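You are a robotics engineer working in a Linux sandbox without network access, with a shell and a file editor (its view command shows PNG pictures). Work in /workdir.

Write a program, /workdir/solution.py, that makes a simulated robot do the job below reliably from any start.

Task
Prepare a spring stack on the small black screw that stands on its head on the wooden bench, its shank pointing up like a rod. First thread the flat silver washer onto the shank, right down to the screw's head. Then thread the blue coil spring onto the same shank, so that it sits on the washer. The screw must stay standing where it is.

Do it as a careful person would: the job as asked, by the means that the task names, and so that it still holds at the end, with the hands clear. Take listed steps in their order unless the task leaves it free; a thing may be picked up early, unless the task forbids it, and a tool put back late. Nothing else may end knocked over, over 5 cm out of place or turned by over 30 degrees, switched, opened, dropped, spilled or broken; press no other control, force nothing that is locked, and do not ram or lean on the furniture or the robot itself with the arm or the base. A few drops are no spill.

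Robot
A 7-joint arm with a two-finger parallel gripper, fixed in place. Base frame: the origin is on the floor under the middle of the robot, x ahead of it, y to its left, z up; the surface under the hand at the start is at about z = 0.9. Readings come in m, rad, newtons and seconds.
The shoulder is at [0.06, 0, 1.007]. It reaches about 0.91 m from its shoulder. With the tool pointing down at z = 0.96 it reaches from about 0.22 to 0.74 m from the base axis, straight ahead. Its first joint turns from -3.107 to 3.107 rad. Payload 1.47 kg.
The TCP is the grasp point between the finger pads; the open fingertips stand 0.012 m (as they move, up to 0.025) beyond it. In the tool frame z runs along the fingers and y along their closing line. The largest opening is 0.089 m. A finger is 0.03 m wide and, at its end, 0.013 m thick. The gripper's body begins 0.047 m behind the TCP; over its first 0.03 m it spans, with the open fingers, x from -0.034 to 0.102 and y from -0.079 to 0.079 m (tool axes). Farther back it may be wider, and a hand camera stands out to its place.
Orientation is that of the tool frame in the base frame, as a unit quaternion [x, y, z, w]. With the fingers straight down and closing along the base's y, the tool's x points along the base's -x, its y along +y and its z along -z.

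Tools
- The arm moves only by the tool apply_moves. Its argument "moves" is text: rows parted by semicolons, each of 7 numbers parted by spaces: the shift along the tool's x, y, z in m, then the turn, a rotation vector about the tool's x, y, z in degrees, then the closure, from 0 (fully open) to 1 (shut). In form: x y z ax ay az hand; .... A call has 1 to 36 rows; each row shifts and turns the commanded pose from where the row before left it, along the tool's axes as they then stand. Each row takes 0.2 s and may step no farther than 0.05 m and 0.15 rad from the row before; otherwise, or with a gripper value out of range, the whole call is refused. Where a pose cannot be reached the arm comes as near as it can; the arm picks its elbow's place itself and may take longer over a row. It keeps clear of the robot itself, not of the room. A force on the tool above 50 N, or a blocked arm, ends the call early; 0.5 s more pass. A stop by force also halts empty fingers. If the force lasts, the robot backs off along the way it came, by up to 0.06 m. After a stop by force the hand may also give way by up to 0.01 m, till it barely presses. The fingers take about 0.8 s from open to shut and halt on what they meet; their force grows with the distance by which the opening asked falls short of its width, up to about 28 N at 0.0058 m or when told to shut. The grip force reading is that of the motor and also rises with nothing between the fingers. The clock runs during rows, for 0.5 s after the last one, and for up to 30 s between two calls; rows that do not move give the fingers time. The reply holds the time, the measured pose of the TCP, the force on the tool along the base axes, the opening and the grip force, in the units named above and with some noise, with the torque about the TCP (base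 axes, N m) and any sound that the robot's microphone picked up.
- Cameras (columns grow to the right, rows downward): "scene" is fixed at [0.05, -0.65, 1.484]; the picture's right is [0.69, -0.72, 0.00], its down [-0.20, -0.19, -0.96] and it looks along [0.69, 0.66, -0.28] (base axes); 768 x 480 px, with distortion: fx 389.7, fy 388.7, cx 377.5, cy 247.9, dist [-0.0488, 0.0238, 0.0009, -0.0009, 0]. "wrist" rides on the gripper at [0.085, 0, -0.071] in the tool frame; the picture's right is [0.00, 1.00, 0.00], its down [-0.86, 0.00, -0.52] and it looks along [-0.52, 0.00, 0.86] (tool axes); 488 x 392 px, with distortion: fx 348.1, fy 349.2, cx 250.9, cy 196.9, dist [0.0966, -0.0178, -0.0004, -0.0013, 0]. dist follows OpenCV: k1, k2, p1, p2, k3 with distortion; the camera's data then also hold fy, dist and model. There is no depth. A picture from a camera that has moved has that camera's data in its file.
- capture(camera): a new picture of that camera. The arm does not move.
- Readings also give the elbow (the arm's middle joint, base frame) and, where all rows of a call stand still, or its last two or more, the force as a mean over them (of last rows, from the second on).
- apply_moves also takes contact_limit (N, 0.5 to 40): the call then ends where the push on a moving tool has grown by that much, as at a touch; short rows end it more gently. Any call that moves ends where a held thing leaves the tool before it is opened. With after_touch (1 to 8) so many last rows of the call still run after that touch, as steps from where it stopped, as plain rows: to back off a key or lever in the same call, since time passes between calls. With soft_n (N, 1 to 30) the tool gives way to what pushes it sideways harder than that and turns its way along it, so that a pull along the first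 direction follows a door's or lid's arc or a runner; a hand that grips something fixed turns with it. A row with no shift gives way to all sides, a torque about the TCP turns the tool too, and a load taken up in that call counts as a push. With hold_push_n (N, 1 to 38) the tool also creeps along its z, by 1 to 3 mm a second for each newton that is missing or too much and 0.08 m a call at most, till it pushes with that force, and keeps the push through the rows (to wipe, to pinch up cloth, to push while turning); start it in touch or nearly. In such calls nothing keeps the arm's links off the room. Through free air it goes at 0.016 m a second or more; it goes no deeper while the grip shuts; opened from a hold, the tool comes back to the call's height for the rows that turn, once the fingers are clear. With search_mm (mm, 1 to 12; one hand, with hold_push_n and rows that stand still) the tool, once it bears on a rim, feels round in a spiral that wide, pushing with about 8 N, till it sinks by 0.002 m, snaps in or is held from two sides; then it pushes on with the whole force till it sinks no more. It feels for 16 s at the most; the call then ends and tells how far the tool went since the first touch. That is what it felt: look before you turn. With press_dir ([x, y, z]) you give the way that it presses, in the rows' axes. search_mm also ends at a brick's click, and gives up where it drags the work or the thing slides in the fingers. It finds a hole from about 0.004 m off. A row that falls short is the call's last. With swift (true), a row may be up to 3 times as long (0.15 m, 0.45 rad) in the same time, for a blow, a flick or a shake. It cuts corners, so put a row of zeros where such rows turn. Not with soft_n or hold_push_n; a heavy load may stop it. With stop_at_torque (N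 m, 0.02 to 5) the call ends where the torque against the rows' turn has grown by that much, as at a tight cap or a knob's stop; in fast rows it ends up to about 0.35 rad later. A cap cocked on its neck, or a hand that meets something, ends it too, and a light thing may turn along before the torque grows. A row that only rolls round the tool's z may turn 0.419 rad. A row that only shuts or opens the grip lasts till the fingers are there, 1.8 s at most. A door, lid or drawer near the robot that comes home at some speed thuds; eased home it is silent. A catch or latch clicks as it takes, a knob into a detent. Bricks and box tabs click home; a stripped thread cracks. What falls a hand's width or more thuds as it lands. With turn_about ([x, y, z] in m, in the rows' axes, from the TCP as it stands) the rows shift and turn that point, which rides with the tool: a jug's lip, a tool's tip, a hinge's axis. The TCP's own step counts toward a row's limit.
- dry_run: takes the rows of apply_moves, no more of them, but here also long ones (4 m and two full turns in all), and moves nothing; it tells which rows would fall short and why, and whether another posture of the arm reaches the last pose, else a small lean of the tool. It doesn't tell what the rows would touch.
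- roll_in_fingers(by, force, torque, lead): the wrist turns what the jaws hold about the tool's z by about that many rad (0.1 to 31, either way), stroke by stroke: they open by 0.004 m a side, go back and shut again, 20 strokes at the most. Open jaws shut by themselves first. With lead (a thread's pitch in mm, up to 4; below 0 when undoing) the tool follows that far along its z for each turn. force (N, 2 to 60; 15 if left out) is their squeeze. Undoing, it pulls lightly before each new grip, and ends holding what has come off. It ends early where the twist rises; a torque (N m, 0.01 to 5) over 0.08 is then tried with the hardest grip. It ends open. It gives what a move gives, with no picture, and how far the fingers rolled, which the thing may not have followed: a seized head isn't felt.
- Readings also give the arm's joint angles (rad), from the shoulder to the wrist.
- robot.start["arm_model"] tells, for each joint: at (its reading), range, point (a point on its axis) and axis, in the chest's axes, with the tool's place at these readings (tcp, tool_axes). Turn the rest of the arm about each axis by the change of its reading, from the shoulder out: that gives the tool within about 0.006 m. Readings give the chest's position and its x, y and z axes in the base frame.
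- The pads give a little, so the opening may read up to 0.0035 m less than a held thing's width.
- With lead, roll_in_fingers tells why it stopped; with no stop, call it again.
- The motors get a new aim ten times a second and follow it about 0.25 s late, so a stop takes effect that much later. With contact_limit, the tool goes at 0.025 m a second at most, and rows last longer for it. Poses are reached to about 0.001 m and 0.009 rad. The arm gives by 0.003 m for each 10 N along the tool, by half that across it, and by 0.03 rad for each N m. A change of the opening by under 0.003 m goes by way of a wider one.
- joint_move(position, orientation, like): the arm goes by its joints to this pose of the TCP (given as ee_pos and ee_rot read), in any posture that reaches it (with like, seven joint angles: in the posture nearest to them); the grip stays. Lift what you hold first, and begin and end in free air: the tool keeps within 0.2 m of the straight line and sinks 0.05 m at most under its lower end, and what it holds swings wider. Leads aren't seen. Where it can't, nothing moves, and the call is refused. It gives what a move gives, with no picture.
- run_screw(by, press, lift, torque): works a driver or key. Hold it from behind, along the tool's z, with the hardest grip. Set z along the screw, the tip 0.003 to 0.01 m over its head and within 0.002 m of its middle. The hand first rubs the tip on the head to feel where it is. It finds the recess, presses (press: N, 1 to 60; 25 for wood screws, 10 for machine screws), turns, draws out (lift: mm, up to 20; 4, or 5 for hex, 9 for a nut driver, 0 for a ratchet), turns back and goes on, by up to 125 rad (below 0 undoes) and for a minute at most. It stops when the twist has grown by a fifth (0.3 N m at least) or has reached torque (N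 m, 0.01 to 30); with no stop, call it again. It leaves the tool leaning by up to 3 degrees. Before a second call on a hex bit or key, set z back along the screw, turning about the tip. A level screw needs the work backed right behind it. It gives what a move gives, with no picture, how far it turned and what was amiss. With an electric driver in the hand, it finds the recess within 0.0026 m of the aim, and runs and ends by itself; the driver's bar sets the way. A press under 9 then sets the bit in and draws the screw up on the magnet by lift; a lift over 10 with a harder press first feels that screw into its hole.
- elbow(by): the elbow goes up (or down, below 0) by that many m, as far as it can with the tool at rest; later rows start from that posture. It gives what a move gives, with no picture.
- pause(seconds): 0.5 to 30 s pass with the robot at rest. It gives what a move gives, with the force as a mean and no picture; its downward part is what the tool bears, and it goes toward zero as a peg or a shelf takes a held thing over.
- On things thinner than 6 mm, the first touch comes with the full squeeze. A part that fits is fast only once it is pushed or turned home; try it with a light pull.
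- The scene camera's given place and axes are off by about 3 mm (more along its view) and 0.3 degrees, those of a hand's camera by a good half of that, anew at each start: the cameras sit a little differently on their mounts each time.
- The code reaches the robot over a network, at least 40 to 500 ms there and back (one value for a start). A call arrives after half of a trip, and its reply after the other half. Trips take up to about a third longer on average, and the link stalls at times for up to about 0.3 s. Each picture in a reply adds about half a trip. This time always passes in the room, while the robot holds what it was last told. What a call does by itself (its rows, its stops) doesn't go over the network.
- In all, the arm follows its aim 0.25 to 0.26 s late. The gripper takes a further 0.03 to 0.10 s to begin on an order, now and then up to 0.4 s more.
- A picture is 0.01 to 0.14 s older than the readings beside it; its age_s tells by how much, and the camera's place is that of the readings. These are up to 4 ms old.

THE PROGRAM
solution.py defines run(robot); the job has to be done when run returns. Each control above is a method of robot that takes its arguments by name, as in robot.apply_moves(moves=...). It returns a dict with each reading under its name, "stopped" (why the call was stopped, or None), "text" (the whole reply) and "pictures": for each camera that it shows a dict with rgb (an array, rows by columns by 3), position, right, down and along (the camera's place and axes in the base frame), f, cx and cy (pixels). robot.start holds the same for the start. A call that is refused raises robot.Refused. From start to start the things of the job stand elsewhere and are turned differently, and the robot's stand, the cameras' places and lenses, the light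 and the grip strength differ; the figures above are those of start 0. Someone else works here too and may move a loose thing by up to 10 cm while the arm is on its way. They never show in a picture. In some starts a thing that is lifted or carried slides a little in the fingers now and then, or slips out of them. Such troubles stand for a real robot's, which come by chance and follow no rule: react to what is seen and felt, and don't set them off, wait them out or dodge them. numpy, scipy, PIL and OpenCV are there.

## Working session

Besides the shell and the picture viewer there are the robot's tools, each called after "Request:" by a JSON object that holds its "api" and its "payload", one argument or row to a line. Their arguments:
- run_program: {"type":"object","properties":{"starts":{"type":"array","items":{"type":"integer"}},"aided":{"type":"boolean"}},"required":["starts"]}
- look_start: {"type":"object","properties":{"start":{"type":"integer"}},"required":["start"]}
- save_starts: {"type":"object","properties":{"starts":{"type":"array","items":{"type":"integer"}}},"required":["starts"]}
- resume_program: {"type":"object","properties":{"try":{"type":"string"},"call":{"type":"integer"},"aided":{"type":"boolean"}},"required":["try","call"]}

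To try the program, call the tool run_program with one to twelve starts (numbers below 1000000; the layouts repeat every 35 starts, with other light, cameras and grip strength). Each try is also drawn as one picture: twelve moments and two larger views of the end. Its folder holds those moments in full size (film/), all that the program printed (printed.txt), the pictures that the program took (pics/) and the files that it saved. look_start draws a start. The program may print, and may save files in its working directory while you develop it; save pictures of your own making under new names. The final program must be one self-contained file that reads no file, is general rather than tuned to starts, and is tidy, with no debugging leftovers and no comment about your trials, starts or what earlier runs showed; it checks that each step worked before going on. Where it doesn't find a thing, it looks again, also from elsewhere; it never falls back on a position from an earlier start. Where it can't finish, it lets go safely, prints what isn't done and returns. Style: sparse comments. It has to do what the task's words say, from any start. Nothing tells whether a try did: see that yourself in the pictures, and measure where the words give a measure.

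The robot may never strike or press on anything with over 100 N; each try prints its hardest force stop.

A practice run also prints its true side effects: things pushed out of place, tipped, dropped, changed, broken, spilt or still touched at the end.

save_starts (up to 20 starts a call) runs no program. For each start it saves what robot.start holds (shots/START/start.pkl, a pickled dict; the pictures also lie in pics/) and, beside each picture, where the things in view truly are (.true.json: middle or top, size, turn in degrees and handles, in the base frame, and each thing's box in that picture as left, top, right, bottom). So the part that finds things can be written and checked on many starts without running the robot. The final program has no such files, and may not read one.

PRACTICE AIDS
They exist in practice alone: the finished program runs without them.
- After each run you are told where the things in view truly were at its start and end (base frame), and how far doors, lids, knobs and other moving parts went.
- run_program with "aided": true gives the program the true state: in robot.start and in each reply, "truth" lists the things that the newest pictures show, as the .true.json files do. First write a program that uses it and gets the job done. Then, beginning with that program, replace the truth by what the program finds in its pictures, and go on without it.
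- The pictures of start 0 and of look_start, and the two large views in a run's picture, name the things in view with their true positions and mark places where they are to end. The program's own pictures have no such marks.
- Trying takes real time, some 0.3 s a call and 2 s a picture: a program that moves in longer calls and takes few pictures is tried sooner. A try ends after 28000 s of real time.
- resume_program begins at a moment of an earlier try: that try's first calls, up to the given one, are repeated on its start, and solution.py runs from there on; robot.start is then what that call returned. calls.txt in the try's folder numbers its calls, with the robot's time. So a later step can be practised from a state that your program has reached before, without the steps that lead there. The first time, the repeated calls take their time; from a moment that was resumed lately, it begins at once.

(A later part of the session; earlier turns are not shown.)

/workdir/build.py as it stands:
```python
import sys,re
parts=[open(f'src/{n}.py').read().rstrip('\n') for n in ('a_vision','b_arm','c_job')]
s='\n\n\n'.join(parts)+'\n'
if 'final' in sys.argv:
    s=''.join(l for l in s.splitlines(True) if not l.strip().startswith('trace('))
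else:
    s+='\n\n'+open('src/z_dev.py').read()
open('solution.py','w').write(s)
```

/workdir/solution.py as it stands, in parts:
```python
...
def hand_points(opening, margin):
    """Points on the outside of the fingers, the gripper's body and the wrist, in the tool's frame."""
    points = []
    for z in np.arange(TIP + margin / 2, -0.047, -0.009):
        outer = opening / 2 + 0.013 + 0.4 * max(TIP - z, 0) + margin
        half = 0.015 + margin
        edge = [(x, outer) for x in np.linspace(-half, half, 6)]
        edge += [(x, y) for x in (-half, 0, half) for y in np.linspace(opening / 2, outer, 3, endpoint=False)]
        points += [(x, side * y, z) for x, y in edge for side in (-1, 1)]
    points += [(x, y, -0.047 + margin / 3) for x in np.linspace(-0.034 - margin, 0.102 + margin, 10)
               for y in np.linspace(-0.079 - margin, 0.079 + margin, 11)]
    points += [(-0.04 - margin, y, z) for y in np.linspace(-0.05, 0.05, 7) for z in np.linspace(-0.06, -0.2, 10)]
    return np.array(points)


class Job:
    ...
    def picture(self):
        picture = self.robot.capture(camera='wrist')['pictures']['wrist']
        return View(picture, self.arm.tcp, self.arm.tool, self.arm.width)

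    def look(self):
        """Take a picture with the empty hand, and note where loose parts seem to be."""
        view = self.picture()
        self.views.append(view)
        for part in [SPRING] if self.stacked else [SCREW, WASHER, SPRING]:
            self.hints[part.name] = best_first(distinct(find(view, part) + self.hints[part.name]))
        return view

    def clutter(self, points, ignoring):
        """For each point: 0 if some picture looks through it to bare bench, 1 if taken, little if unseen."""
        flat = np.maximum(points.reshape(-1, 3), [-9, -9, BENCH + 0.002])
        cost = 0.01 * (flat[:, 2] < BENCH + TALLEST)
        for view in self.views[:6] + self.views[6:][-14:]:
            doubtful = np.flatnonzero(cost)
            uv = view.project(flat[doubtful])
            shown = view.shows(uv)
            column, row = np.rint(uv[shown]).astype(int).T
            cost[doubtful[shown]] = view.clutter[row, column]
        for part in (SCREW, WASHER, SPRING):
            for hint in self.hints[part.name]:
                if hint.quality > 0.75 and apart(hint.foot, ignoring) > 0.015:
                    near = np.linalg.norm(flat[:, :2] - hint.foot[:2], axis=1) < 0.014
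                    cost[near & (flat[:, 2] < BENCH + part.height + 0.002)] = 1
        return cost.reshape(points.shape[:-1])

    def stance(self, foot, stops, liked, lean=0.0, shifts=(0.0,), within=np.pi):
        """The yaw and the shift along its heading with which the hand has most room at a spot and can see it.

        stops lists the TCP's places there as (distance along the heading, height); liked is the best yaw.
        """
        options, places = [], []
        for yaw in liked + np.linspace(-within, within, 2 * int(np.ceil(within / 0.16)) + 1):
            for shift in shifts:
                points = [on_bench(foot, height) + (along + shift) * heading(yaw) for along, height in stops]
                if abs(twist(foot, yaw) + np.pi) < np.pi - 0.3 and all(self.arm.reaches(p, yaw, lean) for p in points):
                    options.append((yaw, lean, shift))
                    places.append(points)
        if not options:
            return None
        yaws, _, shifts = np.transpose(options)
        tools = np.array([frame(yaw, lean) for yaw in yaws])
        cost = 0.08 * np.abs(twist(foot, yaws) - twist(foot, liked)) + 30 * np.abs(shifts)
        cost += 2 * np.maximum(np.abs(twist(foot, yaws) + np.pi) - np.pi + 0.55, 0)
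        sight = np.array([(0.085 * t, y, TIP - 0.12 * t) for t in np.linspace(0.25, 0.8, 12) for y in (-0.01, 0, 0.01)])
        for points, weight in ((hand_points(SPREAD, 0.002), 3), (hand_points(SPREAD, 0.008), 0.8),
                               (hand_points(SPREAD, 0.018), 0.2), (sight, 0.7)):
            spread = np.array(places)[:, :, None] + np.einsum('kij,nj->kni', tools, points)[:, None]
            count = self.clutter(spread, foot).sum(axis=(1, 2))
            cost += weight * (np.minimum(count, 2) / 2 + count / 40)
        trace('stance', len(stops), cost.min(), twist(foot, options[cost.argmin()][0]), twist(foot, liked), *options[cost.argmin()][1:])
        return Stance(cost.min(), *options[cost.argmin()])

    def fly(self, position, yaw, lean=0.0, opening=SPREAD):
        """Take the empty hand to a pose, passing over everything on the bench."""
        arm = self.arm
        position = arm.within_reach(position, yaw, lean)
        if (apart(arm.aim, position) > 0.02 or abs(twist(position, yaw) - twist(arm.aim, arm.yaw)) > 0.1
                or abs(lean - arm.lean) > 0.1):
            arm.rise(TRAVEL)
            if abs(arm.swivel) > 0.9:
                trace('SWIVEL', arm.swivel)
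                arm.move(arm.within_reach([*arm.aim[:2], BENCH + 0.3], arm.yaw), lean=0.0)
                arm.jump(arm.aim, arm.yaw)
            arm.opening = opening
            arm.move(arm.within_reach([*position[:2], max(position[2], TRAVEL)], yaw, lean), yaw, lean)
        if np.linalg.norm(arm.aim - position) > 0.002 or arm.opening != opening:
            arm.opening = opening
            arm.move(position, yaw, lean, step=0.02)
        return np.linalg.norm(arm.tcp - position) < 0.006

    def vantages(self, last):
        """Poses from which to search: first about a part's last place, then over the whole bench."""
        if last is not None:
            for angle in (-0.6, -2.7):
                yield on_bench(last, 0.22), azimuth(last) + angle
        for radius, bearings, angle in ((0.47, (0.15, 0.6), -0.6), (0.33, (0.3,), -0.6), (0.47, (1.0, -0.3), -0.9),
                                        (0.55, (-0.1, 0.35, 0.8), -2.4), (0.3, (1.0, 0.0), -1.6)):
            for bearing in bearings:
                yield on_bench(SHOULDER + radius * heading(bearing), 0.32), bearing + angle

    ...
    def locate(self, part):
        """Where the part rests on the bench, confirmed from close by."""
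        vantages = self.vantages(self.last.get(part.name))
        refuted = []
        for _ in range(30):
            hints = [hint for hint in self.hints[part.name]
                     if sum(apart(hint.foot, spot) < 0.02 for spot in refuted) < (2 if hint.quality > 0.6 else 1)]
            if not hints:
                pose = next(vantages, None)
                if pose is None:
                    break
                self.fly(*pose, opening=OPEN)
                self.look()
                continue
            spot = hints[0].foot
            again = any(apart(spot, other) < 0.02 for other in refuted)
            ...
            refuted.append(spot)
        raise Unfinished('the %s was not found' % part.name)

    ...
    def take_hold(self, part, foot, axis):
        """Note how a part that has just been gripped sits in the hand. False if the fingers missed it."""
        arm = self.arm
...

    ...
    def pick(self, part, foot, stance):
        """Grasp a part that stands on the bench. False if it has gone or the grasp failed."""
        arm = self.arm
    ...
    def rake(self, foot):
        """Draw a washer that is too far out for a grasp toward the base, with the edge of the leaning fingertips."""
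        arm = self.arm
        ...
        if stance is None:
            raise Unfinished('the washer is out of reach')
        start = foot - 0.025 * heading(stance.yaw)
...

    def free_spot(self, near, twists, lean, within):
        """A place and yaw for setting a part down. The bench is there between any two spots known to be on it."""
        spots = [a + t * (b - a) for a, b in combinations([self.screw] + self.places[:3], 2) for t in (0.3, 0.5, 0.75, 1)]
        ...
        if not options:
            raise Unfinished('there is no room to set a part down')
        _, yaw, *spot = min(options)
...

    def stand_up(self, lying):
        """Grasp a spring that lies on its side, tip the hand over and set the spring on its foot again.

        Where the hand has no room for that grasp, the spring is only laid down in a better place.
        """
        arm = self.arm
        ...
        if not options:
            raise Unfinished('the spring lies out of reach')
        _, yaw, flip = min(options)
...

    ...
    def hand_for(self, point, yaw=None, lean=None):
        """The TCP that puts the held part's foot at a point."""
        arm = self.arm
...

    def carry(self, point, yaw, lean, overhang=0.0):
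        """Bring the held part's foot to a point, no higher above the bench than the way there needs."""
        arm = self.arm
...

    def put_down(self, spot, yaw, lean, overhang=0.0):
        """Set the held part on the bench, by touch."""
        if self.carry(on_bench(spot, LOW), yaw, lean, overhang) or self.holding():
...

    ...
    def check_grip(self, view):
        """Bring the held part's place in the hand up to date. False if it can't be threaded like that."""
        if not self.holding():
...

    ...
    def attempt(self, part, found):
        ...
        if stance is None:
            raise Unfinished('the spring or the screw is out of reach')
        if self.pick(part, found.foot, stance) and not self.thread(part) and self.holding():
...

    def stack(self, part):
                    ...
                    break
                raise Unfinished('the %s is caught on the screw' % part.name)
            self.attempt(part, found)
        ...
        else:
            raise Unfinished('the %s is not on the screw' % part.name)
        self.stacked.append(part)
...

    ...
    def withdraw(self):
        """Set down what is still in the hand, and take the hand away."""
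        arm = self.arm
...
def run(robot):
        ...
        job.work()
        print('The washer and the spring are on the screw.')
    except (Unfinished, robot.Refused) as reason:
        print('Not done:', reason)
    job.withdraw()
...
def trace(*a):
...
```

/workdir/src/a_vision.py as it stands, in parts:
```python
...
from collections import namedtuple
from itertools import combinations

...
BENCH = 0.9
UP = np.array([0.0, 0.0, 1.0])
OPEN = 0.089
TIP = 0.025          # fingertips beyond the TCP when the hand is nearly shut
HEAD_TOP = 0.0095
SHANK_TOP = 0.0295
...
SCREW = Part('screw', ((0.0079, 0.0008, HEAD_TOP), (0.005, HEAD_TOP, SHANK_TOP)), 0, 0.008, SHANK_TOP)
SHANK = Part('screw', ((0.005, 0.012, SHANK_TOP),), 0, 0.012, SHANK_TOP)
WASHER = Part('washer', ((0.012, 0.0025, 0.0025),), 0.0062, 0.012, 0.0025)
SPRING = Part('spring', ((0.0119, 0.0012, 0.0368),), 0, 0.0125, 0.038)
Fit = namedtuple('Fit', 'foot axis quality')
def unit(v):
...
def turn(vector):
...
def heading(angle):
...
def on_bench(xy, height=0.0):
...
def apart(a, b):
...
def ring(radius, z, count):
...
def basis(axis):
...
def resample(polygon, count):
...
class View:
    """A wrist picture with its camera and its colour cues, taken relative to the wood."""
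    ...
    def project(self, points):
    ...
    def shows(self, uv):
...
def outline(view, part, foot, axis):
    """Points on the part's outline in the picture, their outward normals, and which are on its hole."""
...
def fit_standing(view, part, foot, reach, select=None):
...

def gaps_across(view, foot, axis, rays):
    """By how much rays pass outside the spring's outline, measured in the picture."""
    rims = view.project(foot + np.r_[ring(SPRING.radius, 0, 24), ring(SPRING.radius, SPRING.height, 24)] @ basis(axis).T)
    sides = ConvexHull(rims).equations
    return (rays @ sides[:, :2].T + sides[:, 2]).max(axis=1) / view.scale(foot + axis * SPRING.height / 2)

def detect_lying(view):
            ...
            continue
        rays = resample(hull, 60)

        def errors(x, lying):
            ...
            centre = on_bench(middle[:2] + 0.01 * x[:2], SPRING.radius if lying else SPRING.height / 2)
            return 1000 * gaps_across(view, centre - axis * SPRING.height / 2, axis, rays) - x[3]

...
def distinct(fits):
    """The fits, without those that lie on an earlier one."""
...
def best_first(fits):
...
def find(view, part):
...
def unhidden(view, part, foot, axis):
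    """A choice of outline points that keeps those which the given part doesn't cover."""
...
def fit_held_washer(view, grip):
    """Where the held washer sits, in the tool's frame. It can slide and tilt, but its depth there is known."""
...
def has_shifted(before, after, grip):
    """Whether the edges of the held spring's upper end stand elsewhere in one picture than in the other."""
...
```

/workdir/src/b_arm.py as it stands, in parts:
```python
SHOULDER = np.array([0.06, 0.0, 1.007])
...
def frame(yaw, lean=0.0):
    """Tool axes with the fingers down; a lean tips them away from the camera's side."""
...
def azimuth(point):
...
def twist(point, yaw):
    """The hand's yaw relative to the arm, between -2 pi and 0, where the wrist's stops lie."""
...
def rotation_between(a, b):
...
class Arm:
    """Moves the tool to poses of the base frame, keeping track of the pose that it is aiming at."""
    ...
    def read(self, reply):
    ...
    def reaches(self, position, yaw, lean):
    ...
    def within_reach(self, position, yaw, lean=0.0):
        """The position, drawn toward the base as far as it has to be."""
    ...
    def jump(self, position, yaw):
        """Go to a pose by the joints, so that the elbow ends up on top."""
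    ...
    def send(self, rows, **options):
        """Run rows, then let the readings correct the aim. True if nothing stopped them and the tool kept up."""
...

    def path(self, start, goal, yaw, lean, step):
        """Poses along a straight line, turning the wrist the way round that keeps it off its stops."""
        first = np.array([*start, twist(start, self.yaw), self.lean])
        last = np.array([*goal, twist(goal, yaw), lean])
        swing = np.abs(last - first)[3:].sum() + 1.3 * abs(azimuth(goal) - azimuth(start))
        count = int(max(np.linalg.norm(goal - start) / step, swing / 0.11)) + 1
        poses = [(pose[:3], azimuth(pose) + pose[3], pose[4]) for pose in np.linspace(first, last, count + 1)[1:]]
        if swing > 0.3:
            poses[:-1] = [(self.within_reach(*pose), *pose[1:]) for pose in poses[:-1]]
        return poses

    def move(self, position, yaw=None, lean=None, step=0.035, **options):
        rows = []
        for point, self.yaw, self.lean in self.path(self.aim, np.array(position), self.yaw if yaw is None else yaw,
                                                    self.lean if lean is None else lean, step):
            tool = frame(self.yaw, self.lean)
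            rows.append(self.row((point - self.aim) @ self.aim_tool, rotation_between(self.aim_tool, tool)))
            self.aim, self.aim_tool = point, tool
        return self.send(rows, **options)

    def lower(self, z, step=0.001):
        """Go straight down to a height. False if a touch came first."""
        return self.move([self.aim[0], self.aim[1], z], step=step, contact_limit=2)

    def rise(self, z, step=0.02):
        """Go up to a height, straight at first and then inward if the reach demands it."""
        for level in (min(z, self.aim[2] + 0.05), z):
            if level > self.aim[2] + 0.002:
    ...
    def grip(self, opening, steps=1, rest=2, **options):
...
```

```bash
cd /workdir && cp -r src src_013 && python - <<'E'
import re
p='src/b_arm.py'; s=open(p).read()
old=s[s.index("    def path(self"):s.index("    def lower(self")]
new='''    def path(self, start, goal, yaw, lean, step):
        """Poses along a straight line, turning the wrist the way round that keeps it off its stops."""
        first = np.array([*start, twist(start, self.yaw), self.lean])
        last = np.array([*goal, twist(goal, yaw), lean])
        swing = np.hypot(last[3] - first[3] + azimuth(goal) - azimuth(start), last[4] - first[4])
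        count = int(max(np.linalg.norm(goal - start) / step, swing / 0.125)) + 1
        poses = [(pose[:3], azimuth(pose) + pose[3], pose[4]) for pose in np.linspace(first, last, count + 1)[1:]]
        if swing > 0.2:
            poses[:-1] = [(self.within_reach(*pose), *pose[1:]) for pose in poses[:-1]]
        return poses

    def rows_to(self, position, yaw=None, lean=None, step=0.035):
        """The rows that lead to a pose, which becomes the aim."""
        rows = []
        for point, self.yaw, self.lean in self.path(self.aim, np.array(position), self.yaw if yaw is None else yaw,
                                                    self.lean if lean is None else lean, step):
            rotation = rotation_between(self.aim_tool, frame(self.yaw, self.lean))
            count = int(max(np.linalg.norm(point - self.aim) / 0.048, np.linalg.norm(rotation) / 0.145)) + 1
            for goal in np.linspace(self.aim, point, count + 1)[1:]:
                rows.append(self.row((goal - self.aim) @ self.aim_tool, rotation / count))
                self.aim, self.aim_tool = goal, self.aim_tool @ turn(rotation / count)
        return rows

    def move(self, position, yaw=None, lean=None, step=0.035, **options):
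        return self.send(self.rows_to(position, yaw, lean, step), **options)

'''
s=s.replace(old,new); open(p,'w').write(s)
p='src/a_vision.py'; s=open(p).read()
s=s.replace('''def gaps_across(view, foot, axis, rays):
    """By how much rays pass outside the spring's outline, measured in the picture."""''','''def gaps_across(view, foot, axis, uv):
    """By how much points of the picture lie outside the spring's outline."""''')
s=s.replace("return (rays @ sides[:, :2].T","return (uv @ sides[:, :2].T")
s=s.replace("        rays = resample(hull, 60)\n","        uv = resample(hull, 60)\n").replace("axis * SPRING.height / 2, axis, rays) - x[3]","axis * SPRING.height / 2, axis, uv) - x[3]")
s=s.replace("from itertools import combinations","from itertools import combinations, product")
open(p,'w').write(s)
E
cat > src/c_job.py <<'E'
TRAVEL = BENCH + 0.14
INSPECTION = 0.095             # the TCP's height when the screw is looked at
TALLEST = 0.065                # of the things within reach
CLEARANCE = 0.018              # under a part that is carried
SPREAD = 0.038                 # opening around a part
SLIDE = 0.024                  # by which the spring may sink in the fingers
GRASPS = {WASHER: TIP, SPRING: 0.034}
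SQUEEZES = {WASHER: 0.021, SPRING: 0.022}      # a hard squeeze pops a part out of the fingertips
HOVERS = {WASHER: SPRING.height + 0.007, SPRING: SHANK_TOP + 0.004 + SLIDE}
SEATS = {WASHER: HEAD_TOP, SPRING: HEAD_TOP + WASHER.height}
NUDGES = 0.001 * np.array([(0, 0), (0, 0), (1, 0), (-1, 0), (0, 1), (0, -1)])
STEEP, FLAT = 0.42, -0.95      # the hand's leans before and after it stands a lying spring up

Stance = namedtuple('Stance', 'cost yaw twist lean shift')


class Unfinished(Exception):
    pass


def hand_points(opening, margin):
    """Points on the outside of the fingers, the gripper's body and the wrist, in the tool's frame."""
    points = []
    for z in np.arange(TIP + margin / 2, -0.047, -0.009):
        outer = opening / 2 + 0.013 + 0.4 * max(TIP - z, 0) + margin
        half = 0.015 + margin
        edge = [(x, outer) for x in np.linspace(-half, half, 6)]
        edge += [(x, y) for x in (-half, 0, half) for y in np.linspace(opening / 2, outer, 3, endpoint=False)]
        points += [(x, side * y, z) for x, y in edge for side in (-1, 1)]
    points += [(x, y, -0.047 + margin / 3) for x in np.linspace(-0.034 - margin, 0.102 + margin, 10)
               for y in np.linspace(-0.079 - margin, 0.079 + margin, 11)]
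    points += [(-0.04 - margin, y, z) for y in np.linspace(-0.05, 0.05, 7) for z in np.linspace(-0.06, -0.2, 10)]
    return np.array(points)


def cheapest(stances, liked):
    return min(stances, key=lambda stance: stance.cost + 0.08 * abs(stance.twist - liked), default=None)


def beside_lying(lean):
    """The TCP's place for gripping a lying spring, as (distance along the heading, height)."""
    return -0.022 * np.sin(lean), 0.0026 + 0.015 * abs(np.sin(lean)) + TIP * np.cos(lean)


class Job:
    def __init__(self, robot):
        self.robot = robot
        self.arm = Arm(robot)
        self.views = []
        self.hints = {'screw': [], 'washer': [], 'spring': []}
        self.places = []         # spots that are known to be on the bench
        self.last = {}           # where each part's foot was last
        self.screw = None
        self.stacked = []
        self.held = None
        self.grip = None
        self.midplane = 0.0      # the tool's y at which the camera sees the middle between the fingers

    # Looking

    def picture(self):
        picture = self.robot.capture(camera='wrist')['pictures']['wrist']
        return View(picture, self.arm.tcp, self.arm.tool, self.arm.width)

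    def look(self):
        """Take a picture with the empty hand, and note where loose parts seem to be."""
        view = self.picture()
        self.views.append(view)
        for part in [SPRING] if self.stacked else [SCREW, WASHER, SPRING]:
            self.hints[part.name] = best_first(distinct(find(view, part) + self.hints[part.name]))
        return view

    def forget(self, part, spot):
        self.hints[part.name] = [hint for hint in self.hints[part.name] if apart(hint.foot, spot) > 0.022]

    def vantages(self, last):
        """Poses from which to search: first about a part's last place, then over the whole bench."""
        if last is not None:
            for angle in (-0.6, -2.7):
                yield on_bench(last, 0.22), azimuth(last) + angle
        for radius, bearings, angle in ((0.47, (0.15, 0.6), -0.6), (0.33, (0.3,), -0.6), (0.47, (1.0, -0.3), -0.9),
                                        (0.55, (-0.1, 0.35, 0.8), -2.4), (0.3, (1.0, 0.0), -1.6)):
            for bearing in bearings:
                yield on_bench(SHOULDER + radius * heading(bearing), 0.32), bearing + angle

    def survey(self):
        poses = list(self.vantages(None))[:3]
        self.arm.jump(*poses[0])
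        for pose in poses:
            self.fly(*pose, opening=OPEN)
            self.look()
        self.last = {name: hints[0].foot for name, hints in self.hints.items() if hints}

    def locate(self, part):
        """Where the part rests on the bench, confirmed from close by."""
        vantages = self.vantages(self.last.get(part.name))
        refuted = []
        for _ in range(30):
            hints = [hint for hint in self.hints[part.name]
                     if sum(apart(hint.foot, spot) < 0.02 for spot in refuted) < (2 if hint.quality > 0.6 else 1)]
            if not hints:
                pose = next(vantages, None)
                if pose is None:
                    break
                self.fly(*pose, opening=OPEN)
                self.look()
                continue
            spot = hints[0].foot
            again = any(apart(spot, other) < 0.02 for other in refuted)
            stance = cheapest(self.stances(spot, [(0, 0.05)]), twist(spot, self.arm.yaw + again * np.pi / 2))
            self.forget(part, spot)
            self.fly(on_bench(spot, TRAVEL - BENCH), stance.yaw if stance else azimuth(spot) - 0.6, opening=OPEN)
            self.look()
            for hint in self.hints[part.name]:
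                if apart(hint.foot, spot) < 0.022 and hint.quality > 0.7:
                    trace('located', part.name, hint.foot, hint.axis, hint.quality)
                    return hint
            refuted.append(spot)
        raise Unfinished('the %s was not found' % part.name)

    def inspect(self, yaw, lean):
        """Pictures of the screw with the hand above it, then from more steeply, then from another side."""
        other = yaw + (1.5 if twist(self.screw, yaw) < -np.pi else -1.5)
        for along, yaw in ((0, yaw), (0.04, yaw), (0.02, other)):
            self.fly(on_bench(self.screw, INSPECTION) + along * heading(yaw), yaw, lean)
            yield self.look()

    def sight_screw(self, view):
        """Refit the screw's place to as much of it as the stacked washer and a held part leave in sight."""
        base, top = view.project(np.array([self.screw, self.screw + SHANK_TOP * UP]))

        def select(uv, normal):
            keep = normal @ unit(top - base) > (-0.3 if self.stacked else -2)
            if self.held:
                keep &= unhidden(view, self.held, self.held_foot(), view.tool @ self.grip.axis)(uv, normal)
            return keep

        for reach in (0.005,) if self.held else (0.005, 0.012):
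            fit = fit_standing(view, SHANK if self.stacked else SCREW, self.screw, reach, select)
            trace('screw', fit.foot, fit.foot - self.screw, fit.quality)
            if fit.quality > 0.58:
                self.screw = fit.foot
                return True
        return False

    def is_seated(self, part, felt=False):
        """Whether the part shows on its seat. Less of it needs to show if it was felt to arrive there."""
        for view in self.inspect(self.arm.yaw, self.arm.lean):
            select = unhidden(view, SHANK, self.screw, UP) if part is WASHER else None
            fit = fit_standing(view, part._replace(hole=0), self.screw + SEATS[part] * UP, 0.005, select)
            trace('seated', part.name, fit.foot - self.screw, fit.quality)
            if fit.quality > (0.4 if felt else 0.55) and apart(fit.foot, self.screw) < 0.005:
                return True
        return False

    # Planning

    def clutter(self, points, ignoring):
        """For each point: 0 if some picture looks through it to bare bench, 1 if taken, little if unseen."""
        flat = np.maximum(points.reshape(-1, 3), [-9, -9, BENCH + 0.002])
        cost = 0.01 * (flat[:, 2] < BENCH + TALLEST)
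        for view in self.views[:6] + self.views[6:][-14:]:
            doubtful = np.flatnonzero(cost)
            uv = view.project(flat[doubtful])
            shown = view.shows(uv)
            column, row = np.rint(uv[shown]).astype(int).T
            cost[doubtful[shown]] = view.clutter[row, column]
        for part in (SCREW, WASHER, SPRING):
            for hint in self.hints[part.name]:
                if hint.quality > 0.75 and apart(hint.foot, ignoring) > 0.015:
                    near = np.linalg.norm(flat[:, :2] - hint.foot[:2], axis=1) < 0.014
                    cost[near & (flat[:, 2] < BENCH + part.height + 0.002)] = 1
        return cost.reshape(points.shape[:-1])

    def stances(self, foot, stops, lean=0.0, shifts=(0.0,), about=0.0, within=np.pi):
        """The yaws, and shifts along their heading, with which the hand reaches a spot, priced by lack of room and sight.

        stops lists the TCP's places there as (distance along the heading, height).
        """
        options, places = [], []
        for yaw, shift in product(about + np.linspace(-within, within, 2 * int(np.ceil(within / 0.16)) + 1), shifts):
            points = [on_bench(foot, height) + (along + shift) * heading(yaw) for along, height in stops]
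            if abs(twist(foot, yaw) + np.pi) < np.pi - 0.3 and all(self.arm.reaches(p, yaw, lean) for p in points):
                options.append((yaw, twist(foot, yaw), lean, shift))
                places.append(points)
        if not options:
            return []
        yaws, twists, _, shifts = np.transpose(options)
        tools = np.array([frame(yaw, lean) for yaw in yaws])
        costs = 30 * np.abs(shifts) + 2 * np.maximum(np.abs(twists + np.pi) - np.pi + 0.55, 0)
        sight = np.array([(0.085 * t, y, TIP - 0.12 * t) for t in np.linspace(0.25, 0.8, 12) for y in (-0.01, 0, 0.01)])
        for points, weight in ((hand_points(SPREAD, 0.002), 3), (hand_points(SPREAD, 0.008), 0.8),
                               (hand_points(SPREAD, 0.018), 0.2), (sight, 0.7)):
            spread = np.array(places)[:, :, None] + np.einsum('kij,nj->kni', tools, points)[:, None]
            count = self.clutter(spread, foot).sum(axis=(1, 2))
            costs += weight * (np.minimum(count, 2) / 2 + count / 40)
        return [Stance(cost, *option) for cost, option in zip(costs, options)]

    def plan(self, part, foot):
        """Stances for the grasp and for the threading, with little turning between them. None if out of reach."""
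        height = GRASPS[part]
        leans = ((0, 0), (0, -0.1)) if part is WASHER else ((0, 0), (-0.12, -0.12), (-0.24, -0.24))
        shifts = (0, -0.007, 0.007) if part is WASHER else (0,)
        options = []
        for first, second in leans:
            picks = self.stances(foot, [(0, height), (0, height + 0.015)], first, shifts)
            threads = self.stances(self.screw, [(0, SEATS[part] + height), (0, SHANK_TOP + 0.008 + height)], second)
            options += [(a.cost + b.cost + 0.15 * abs(a.twist - b.twist) + 0.03 * abs(a.twist - twist(foot, self.arm.yaw))
                         - 4 * second, a, b) for a, b in product(picks, threads)]
            if options and min(options)[0] < 1:
                break
        trace('plan', min(options, default=None) and [round(float(v), 2) for v in (min(options)[0], *min(options)[1], *min(options)[2])])
        return min(options)[1:] if options else None

    def free_spot(self, near, liked, lean, twists, within):
        """A place and yaw for setting a part down. The bench is there between any two spots known to be on it."""
        spots = [a + t * (b - a) for a, b in combinations([self.screw] + self.places[:3], 2) for t in (0.3, 0.5, 0.75, 1)]
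        options = []
        for spot in sorted(spots, key=lambda spot: apart(spot, near)):
            cost = self.clutter(spot + ring(0.015, 0.002, 12), self.screw).sum() / 4 + apart(spot, near)
            cost += 100 * max(0.06 - apart(spot, self.screw), 0)
            for angle in twists:
                for stance in self.stances(spot, [(0, 0.034), (0, 0.06)], lean, about=azimuth(spot) + angle, within=within):
                    options.append((cost + stance.cost + 0.08 * abs(stance.twist - liked), stance.yaw, *spot))
            if options and min(options)[0] < 0.6:
                break
        if not options:
            raise Unfinished('there is no room to set a part down')
        _, yaw, *spot = min(options)
        trace('spot', min(options)[0], np.array(spot), twist(spot, yaw))
        return np.array(spot), yaw

    # Moving

    def fly(self, position, yaw, lean=0.0, opening=SPREAD):
        """Take the empty hand to a pose, passing over everything on the bench."""
        arm = self.arm
        position = arm.within_reach(position, yaw, lean)
        if (apart(arm.aim, position) > 0.02 or abs(twist(position, yaw) - twist(arm.aim, arm.yaw)) > 0.1
                or abs(lean - arm.lean) > 0.1):
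            arm.rise(TRAVEL)
            if abs(arm.swivel) > 0.9:
                trace('SWIVEL', arm.swivel)
                arm.move(arm.within_reach([*arm.aim[:2], BENCH + 0.3], arm.yaw), lean=0.0)
                arm.jump(arm.aim, arm.yaw)
            arm.opening = opening
            arm.move(arm.within_reach([*position[:2], max(position[2], TRAVEL)], yaw, lean), yaw, lean)
        if np.linalg.norm(arm.aim - position) > 0.002 or arm.opening != opening:
            arm.opening = opening
            arm.move(position, yaw, lean, step=0.005, contact_limit=3)
        return np.linalg.norm(arm.tcp - position) < 0.006

    def holding(self):
        return self.arm.opening + 0.0008 < self.arm.width < 0.027 and self.arm.squeeze > 2.5

    def take_hold(self, part, foot, axis):
        """Note how a part that has just been gripped sits in the hand. False if the fingers missed it."""
        arm = self.arm
        trace('grasp', arm.tcp, arm.width, arm.squeeze)
        if not self.holding():
            return False
        self.held, self.hints[part.name] = part, []
        x, _, z = (foot - arm.tcp) @ arm.tool
        self.grip = Fit(np.array([x, self.midplane, z]), unit(axis @ frame(arm.yaw, arm.lean) * [1, 0, 1]), 1.0)
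        return True

    def held_foot(self):
        return self.arm.tcp + self.arm.tool @ self.grip.foot

    def hand_for(self, point):
        """The TCP that puts the held part's foot at a point."""
        return point - frame(self.arm.yaw, self.arm.lean) @ self.grip.foot

    def carry(self, point, yaw, lean):
        """Bring the held part's foot to a point, no higher above the bench than the way there needs."""
        arm, part = self.arm, self.held
        goal = arm.within_reach(point - frame(yaw, lean) @ self.grip.foot, yaw, lean)
        rims = np.vstack([ring(part.radius + 0.006, z, 12) for z in (0, part.height)])
        body = np.r_[hand_points(0.025, 0.008), self.grip.foot + rims @ basis(self.grip.axis).T]
        swept = np.array([p * [1, 1, 0] + body @ frame(*angles).T for p, *angles in arm.path(arm.aim, goal, yaw, lean, 0.008)])
        lowest = BENCH - swept[..., 2].min() - 0.004
        swept = swept[np.linalg.norm(swept[..., :2] - arm.aim[:2], axis=-1) > 0.028]
        level = max(goal[2], arm.aim[2], lowest + CLEARANCE)
        while level < lowest + TALLEST + 0.005 and (self.clutter(swept + (level - 0.005) * UP, arm.aim) > 0.5).sum() > 2:
            level += 0.012
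        trace('carry', level - lowest)
        rows = arm.rows_to(arm.within_reach([*arm.aim[:2], level], arm.yaw, arm.lean), step=0.012) + [arm.row()]
        rows += arm.rows_to(arm.within_reach([*goal[:2], level], yaw, lean), yaw, lean, 0.025)
        if not arm.send(rows):
            return False
        return np.linalg.norm(goal - arm.aim) < 0.003 or arm.move(goal, step=0.005, contact_limit=3)

    def put_down(self, spot, yaw, lean):
        """Set the held part on the bench, by touch."""
        if self.carry(on_bench(spot, CLEARANCE + 0.004), yaw, lean) or self.holding():
            self.arm.lower(self.hand_for(on_bench(spot, -0.03))[2], 0.002)
        trace('down', self.held_foot())

    def release(self):
        arm = self.arm
        if self.held:
            self.last[self.held.name] = self.held_foot()
            self.held = None
        arm.grip(max(arm.opening, SPREAD), 6)
        arm.rise(arm.aim[2] + 0.05, 0.008)

    # The steps of the job

    def pick(self, part, foot, stance):
        """Grasp a part that stands on the bench. False if it has gone or the grasp failed."""
        arm = self.arm
        height = GRASPS[part]
        shift = stance.shift * heading(stance.yaw)
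        if not self.fly(on_bench(foot, TIP + part.height + 0.03) + shift, stance.yaw, stance.lean):
            return False
        for gap in (0.01, None):
            fit = fit_standing(self.look(), part, foot, 0.006)
            trace('pick', part.name, fit.foot, fit.quality)
            if fit.quality < 0.5 or apart(fit.foot, foot) > 0.01:
                return False
            foot = fit.foot
            if gap:
                hover = arm.within_reach(on_bench(foot, TIP + part.height + gap) + shift, stance.yaw, stance.lean)
                if not arm.move(hover, step=0.005, contact_limit=3):
                    return False
        if part is WASHER:
            # It is thin, so the fingertips have to bear on the bench while they close.
            arm.opening = 0.034
            arm.move(on_bench(foot, height + 0.003) + shift, step=0.003, contact_limit=2)
            if arm.lower(BENCH + height - 0.006, 0.0007) or arm.tcp[2] > BENCH + height + 0.004:
                return False
            arm.grip(arm.opening, rest=4, hold_push_n=14)
            for _ in range(3):
                if arm.grip(SQUEEZES[part], 5, hold_push_n=14):
                    break
        else:
            if not arm.move(on_bench(foot, height), step=0.004, contact_limit=2):
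                return False
            arm.grip(SQUEEZES[part], 6)
        return self.take_hold(part, foot, UP)

    def rake(self, foot):
        """Draw a washer that is too far out for a grasp toward the base, with the edge of the leaning fingertips."""
        arm = self.arm
        stops = [(-0.025, 0.029), (-0.025, 0.045), (0.025, 0.029)]
        stance = cheapest(self.stances(foot, stops, -0.42, about=azimuth(foot) + np.pi, within=0.8), -np.pi)
        if stance is None:
            raise Unfinished('the washer is out of reach')
        start = foot - 0.025 * heading(stance.yaw)
        arrived = self.fly(on_bench(start, 0.045), stance.yaw, stance.lean, opening=0.012)
        if arrived and not arm.lower(BENCH + 0.022, 0.001) and arm.tcp[2] < BENCH + 0.034:
            arm.move(arm.aim + 0.05 * heading(stance.yaw), step=0.004, hold_push_n=4)
            arm.move(arm.aim + 0.003 * UP - 0.003 * heading(stance.yaw))
        trace('raked', arm.tcp)

    def stand_up(self, lying):
        """Grasp a spring that lies on its side, tip the hand over and set the spring on its foot again.

        Where the hand has no room for that grasp, the spring is only laid down in a better place.
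        """
        arm = self.arm
        # Its ends look alike, but it will have toppled away from where its foot was.
        footward = lying.axis * (1 if (self.last.get('spring', lying.foot) - lying.foot) @ lying.axis > 0 else -1)
        angle = np.arctan2(footward[1], footward[0])
        options = []
        for lean, flip in [(STEEP, 0), *product((0, -0.3), (0, np.pi))]:
            along, height = beside_lying(lean)
            stances = self.stances(lying.foot, [(along, height), (along, 0.05)], lean, about=angle + flip, within=0.32)
            options += [(stance.cost + 1.5 * (lean != STEEP) + 0.5 * abs(stance.yaw - angle - flip), stance, flip)
                        for stance in stances]
        if not options:
            raise Unfinished('the spring lies out of reach')
        _, stance, flip = min(options)
        trace('standup', min(options)[0], stance.twist, stance.lean, flip, (self.last['spring'] - lying.foot) @ footward)
        if stance.lean == STEEP:
            spot, yaw = self.free_spot(lying.foot, stance.twist, FLAT, (-np.pi, -0.7, 0.7), 0.48)
            target = spot, yaw, FLAT
        else:
            spot, yaw = self.free_spot(lying.foot, twist(lying.foot, angle), STEEP, (-np.pi / 2, np.pi / 2), 0.48)
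            target = spot + SPRING.height / 2 * heading(yaw), yaw + flip, 0.0

        along, height = beside_lying(stance.lean)
        place = on_bench(lying.foot, height) + along * heading(stance.yaw)
        if self.fly(place + 0.035 * UP, stance.yaw, stance.lean, 0.046) and arm.move(place, step=0.004, contact_limit=2):
            arm.grip(SQUEEZES[SPRING], 8)
            footward = heading(stance.yaw + flip)
            if self.take_hold(SPRING, lying.foot + footward * SPRING.height / 2 + SPRING.radius * UP, -footward):
                self.put_down(*target)

    def check_grip(self, before, view):
        """Bring the held part's place in the hand up to date. False if it can't be threaded like that."""
        if not self.holding():
            return False
        if self.held is SPRING:
            shifted = has_shifted(before, view, self.grip)
            self.grip = self.grip._replace(foot=self.grip.foot - shifted * SLIDE * self.grip.axis)
            return not shifted
        fit = fit_held_washer(view, self.grip)
        trace('held', fit.foot, np.arctan2(fit.axis[0], -fit.axis[2]), fit.quality)
        if fit.quality > 0.4:
            self.grip, self.midplane = self.grip._replace(foot=fit.foot), fit.foot[1]
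        return True

    def thread(self, part, stance):
        """Lower the held part over the shank. True if it was felt to come to rest on its seat."""
        arm = self.arm
        before = self.picture() if part is SPRING else None
        if not self.carry(on_bench(self.screw, HOVERS[part]), stance.yaw, stance.lean):
            return False
        hover = arm.aim[2]
        for nudge in NUDGES:
            view = self.picture()
            if not self.check_grip(before, view):
                return False
            self.sight_screw(view)
            arm.move(self.hand_for(on_bench(self.screw[:2] + nudge, SHANK_TOP + 0.003)), step=0.004, contact_limit=2)
            trace('off', self.held_foot() - self.screw)
            touched = self.holding() and not arm.lower(self.hand_for(self.screw)[2] + SEATS[part] - 0.005, 0.0008)
            trace('seat', self.held_foot() - self.screw, touched)
            if not self.holding():
                return False
            if touched and self.held_foot()[2] < BENCH + SEATS[part] + 0.008:
                return True
            if not arm.rise(hover, 0.006) or not touched:
                return False
        return False

    def attempt(self, part, found):
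        """Take the next step with a part that has been found. True if that seems to have seated it."""
        arm = self.arm
        if found.axis[2] < 0.5:
            self.stand_up(found)
            return False
        self.last[part.name] = found.foot
        self.places.append(found.foot)
        plan = self.plan(part, found.foot)
        if plan is None and part is SPRING:
            raise Unfinished('the spring or the screw is out of reach')
        if plan is None:
            self.rake(found.foot)
            return False
        picking, threading = plan
        if not any(self.sight_screw(view) for view in self.inspect(threading.yaw, threading.lean)):
            if self.stacked:
                raise Unfinished('the screw is no longer seen in its place')
            self.screw = self.locate(SCREW).foot
            return False
        if not self.pick(part, found.foot, picking):
            return False
        felt = self.thread(part, threading)
        if not felt and self.holding():
            now = twist(arm.aim, arm.yaw)
            self.put_down(*self.free_spot(arm.aim, now, picking.lean, [now], 0.64), picking.lean)
        return felt

    def stack(self, part):
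        for _ in range(12):
            found = self.locate(part)
            if apart(found.foot, self.screw) < 0.018:
                if self.is_seated(part):
                    break
                raise Unfinished('the %s is caught on the screw' % part.name)
            felt = self.attempt(part, found)
            self.release()
            if apart(self.arm.tcp, self.screw) < 0.03 and self.is_seated(part, felt):
                break
            trace('retry', part.name, self.last[part.name])
            self.forget(part, found.foot)
            self.look()
        else:
            raise Unfinished('the %s is not on the screw' % part.name)
        self.stacked.append(part)
        self.hints[part.name] = []

    def work(self):
        self.survey()
        self.screw = self.locate(SCREW).foot
        self.stack(WASHER)
        self.stack(SPRING)

    def withdraw(self):
        """Set down what is still in the hand, and take the hand away."""
        arm = self.arm
        if self.held:
            if self.holding():
                self.put_down(self.places[-1], arm.yaw, arm.lean)
            self.release()
        arm.rise(TRAVEL + 0.04)


def run(robot):
    job = Job(robot)
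    try:
        job.work()
        print('The washer and the spring are on the screw.')
    except (Unfinished, robot.Refused) as reason:
        print('Not done:', reason)
    job.withdraw()
E
python build.py && python -c "import solution" && python -m pyflakes solution.py 2>/dev/null | head
```

```text
(no output)
```

Request:
{"api": "run_program", "payload": {
  "starts": [1,3,9,19,30,15],
  "aided": true
}}

```text
start 1: the program ran to its end; ended at 363 s after 182 calls; force stops 0; side effects: washer tipped; picture: runs/014_start1/film.png
truly, at the start (base frame, m): washer middle [0.654, 0.305, 0.901], turned -157.0 degrees; cap screw middle [0.66, 0.254, 0.915], turned -153.0 degrees; die spring middle [0.511, 0.08, 0.919], turned 170.0 degrees; red shop rag middle [0.318, 0.346, 0.903]
truly, at the end (base frame, m): washer middle [0.66, 0.255, 0.911], turned 163.0 degrees; cap screw middle [0.66, 0.254, 0.915], turned -152.0 degrees; die spring middle [0.66, 0.254, 0.931], turned -179.0 degrees; o-ring middle [0.773, 0.264, 0.902], turned -135.0 degrees; inspection stamp middle [0.785, 0.389, 0.934], turned -45.0 degrees; felt oil dauber middle [0.863, 0.311, 0.943], turned -135.0 degrees; blue parts bin middle [0.752, 0.045, 0.93], turned -45.0 degrees; blue ink pad middle [0.7, 0.474, 0.906], turned -45.0 degrees; cracked rusty washer middle [0.743, 0.018, 0.905], turned 35.0 degrees; felt oil pad middle [0.94, 0.234, 0.91], turned -135.0 degrees; red shop rag middle [0.318, 0.346, 0.903]; route card middle [0.544, 0.601, 0.901], turned -41.0 degrees; paint brush middle [0.978, 0.059, 0.908], turned -42.0 degrees; green parts bin middle [0.879, -0.083, 0.93], turned -45.0 degrees
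The washer and the spring are on the screw.
t 362.8 retries 3

start 3: the program ran to its end; ended at 144 s after 70 calls; force stops 0; side effects: none; picture: runs/014_start3/film.png
truly, at the start (base frame, m): washer middle [0.728, 0.252, 0.901], turned -105.0 degrees; cap screw middle [0.726, 0.158, 0.915], turned 2.0 degrees; die spring middle [0.719, 0.031, 0.919], turned -147.0 degrees; red shop rag middle [0.354, 0.311, 0.903]
truly, at the end (base frame, m): washer middle [0.726, 0.158, 0.911], turned -120.0 degrees; cap screw middle [0.726, 0.158, 0.915], turned 2.0 degrees; die spring middle [0.726, 0.157, 0.931], turned -139.0 degrees; o-ring middle [0.761, 0.116, 0.902], turned -135.0 degrees; cracked rusty washer middle [0.75, -0.071, 0.905], turned -95.0 degrees; inspection stamp middle [0.82, 0.354, 0.934], turned -45.0 degrees; felt oil dauber middle [0.898, 0.276, 0.943], turned -135.0 degrees; blue parts bin middle [0.74, -0.103, 0.93], turned -45.0 degrees; cracked rusty washer middle [0.731, -0.13, 0.905], turned 35.0 degrees; blue ink pad middle [0.735, 0.439, 0.906], turned -45.0 degrees; felt oil pad middle [0.976, 0.198, 0.91], turned -135.0 degrees; red shop rag middle [0.354, 0.311, 0.903]; paint brush middle [0.966, -0.089, 0.908], turned -42.0 degrees
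The washer and the spring are on the screw.
t 143.5 retries 1

start 9: the program ran to its end; ended at 227 s after 126 calls; force stops 0; side effects: none; picture: runs/014_start9/film.png
truly, at the start (base frame, m): washer middle [0.638, 0.236, 0.901], turned 3.0 degrees; cap screw middle [0.689, 0.005, 0.915], turned 1.0 degrees; die spring middle [0.791, 0.066, 0.919], turned -168.0 degrees
truly, at the end (base frame, m): washer middle [0.69, 0.004, 0.911], turned -30.0 degrees; cap screw middle [0.69, 0.005, 0.915], turned 1.0 degrees; die spring middle [0.69, 0.005, 0.931], turned -122.0 degrees; blue parts bin middle [0.815, -0.107, 0.93], turned -45.0 degrees; cracked rusty washer middle [0.825, -0.075, 0.905], turned -95.0 degrees; cracked rusty washer middle [0.806, -0.134, 0.905], turned 35.0 degrees; o-ring middle [0.836, 0.112, 0.902], turned -135.0 degrees; green parts bin middle [0.942, -0.235, 0.93], turned -45.0 degrees; paint brush middle [1.041, -0.093, 0.908], turned -42.0 degrees; felt oil pad middle [1.011, 0.234, 0.91], turned -135.0 degrees; inspection stamp middle [0.856, 0.389, 0.934], turned -45.0 degrees
The washer and the spring are on the screw.
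t 226.6 retries 3

start 19: the program ran to its end; ended at 110 s after 57 calls; force stops 0; side effects: none; picture: runs/014_start19/film.png
truly, at the start (base frame, m): washer middle [0.636, 0.302, 0.901], turned -13.0 degrees; cap screw middle [0.594, 0.078, 0.915], turned 35.0 degrees; die spring middle [0.538, 0.093, 0.919], turned 144.0 degrees; red shop rag middle [0.283, 0.311, 0.903]
truly, at the end (base frame, m): washer middle [0.594, 0.077, 0.911], turned -5.0 degrees; cap screw middle [0.594, 0.078, 0.915], turned 35.0 degrees; die spring middle [0.596, 0.077, 0.931], turned 143.0 degrees; blue parts bin middle [0.677, -0.03, 0.93], turned -45.0 degrees; cracked rusty washer middle [0.688, 0.002, 0.905], turned -95.0 degrees; o-ring middle [0.699, 0.19, 0.902], turned -135.0 degrees; cracked rusty washer middle [0.669, -0.057, 0.905], turned 35.0 degrees; left finishing bench drawer middle [0.541, 0.088, 0.778], slid to 0.0 (shut 0.0, open 0.415); felt oil dauber middle [0.827, 0.276, 0.943], turned -135.0 degrees; inspection stamp middle [0.749, 0.354, 0.934], turned -45.0 degrees; green parts bin middle [0.805, -0.157, 0.93], turned -45.0 degrees; paint brush middle [0.904, -0.015, 0.908], turned -42.0 degrees; felt oil pad middle [0.905, 0.198, 0.91], turned -135.0 degrees; blue ink pad middle [0.665, 0.439, 0.906], turned -45.0 degrees; red shop rag middle [0.283, 0.311, 0.903]
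truly, parts that move: left finishing bench drawer slides from 0 (shut) to 415 (open) mm: 0 at the start, 0 to 0 on the way, 0 at the end
The washer and the spring are on the screw.
t 110.3 retries 0

start 30: the program ran to its end; ended at 116 s after 58 calls; force stops 0; side effects: none; picture: runs/014_start30/film.png
truly, at the start (base frame, m): washer middle [0.699, 0.219, 0.901], turned -146.0 degrees; cap screw middle [0.68, 0.033, 0.915], turned 77.0 degrees; die spring middle [0.497, 0.226, 0.919], turned -15.0 degrees; blue parts bin middle [0.746, -0.039, 0.93], turned -45.0 degrees; cracked rusty washer middle [0.737, -0.066, 0.905], turned 35.0 degrees; cracked rusty washer middle [0.757, -0.007, 0.905], turned -95.0 degrees
truly, at the end (base frame, m): washer middle [0.68, 0.033, 0.911], turned -164.0 degrees; cap screw middle [0.68, 0.033, 0.915], turned 76.0 degrees; die spring middle [0.68, 0.032, 0.931], turned -42.0 degrees; blue parts bin middle [0.746, -0.039, 0.93], turned -45.0 degrees; cracked rusty washer middle [0.757, -0.007, 0.905], turned -95.0 degrees; cracked rusty washer middle [0.737, -0.066, 0.905], turned 35.0 degrees; o-ring middle [0.767, 0.18, 0.902], turned -135.0 degrees; green parts bin middle [0.873, -0.166, 0.93], turned -45.0 degrees; left finishing bench drawer middle [0.612, 0.158, 0.778], slid to 0.0 (shut 0.0, open 0.415); paint brush middle [0.972, -0.025, 0.908], turned -42.0 degrees; felt oil dauber middle [0.898, 0.347, 0.943], turned -135.0 degrees; felt oil pad middle [0.976, 0.269, 0.91], turned -135.0 degrees; inspection stamp middle [0.82, 0.424, 0.934], turned -45.0 degrees
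truly, parts that move: left finishing bench drawer slides from 0 (shut) to 415 (open) mm: 0 at the start, 0 to 0 on the way, 0 at the end
The washer and the spring are on the screw.
t 116.0 retries 0

start 15: the program ran to its end; ended at 111 s after 62 calls; force stops 0; side effects: none; picture: runs/014_start15/film.png
truly, at the start (base frame, m): washer middle [0.504, 0.381, 0.901], turned -46.0 degrees; cap screw middle [0.555, 0.25, 0.915], turned 65.0 degrees; die spring middle [0.36, 0.162, 0.919], turned 117.0 degrees
truly, at the end (base frame, m): cap screw middle [0.555, 0.25, 0.915], turned 64.0 degrees; die spring middle [0.556, 0.249, 0.931], turned 116.0 degrees; o-ring middle [0.721, 0.212, 0.902], turned -135.0 degrees; red shop rag middle [0.318, 0.346, 0.903]; inspection stamp middle [0.785, 0.389, 0.934], turned -45.0 degrees; blue ink pad middle [0.7, 0.474, 0.906], turned -45.0 degrees; blue parts bin middle [0.699, -0.008, 0.93], turned -45.0 degrees; felt oil dauber middle [0.863, 0.311, 0.943], turned -135.0 degrees; route card middle [0.544, 0.601, 0.901], turned -41.0 degrees; felt oil pad middle [0.94, 0.234, 0.91], turned -135.0 degrees
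truly, parts that move: left finishing bench drawer slides from 0 (shut) to 415 (open) mm: 0 at the start, 0 to 0 on the way, 0 at the end
The washer and the spring are on the screw.
t 111.3 retries 0
```

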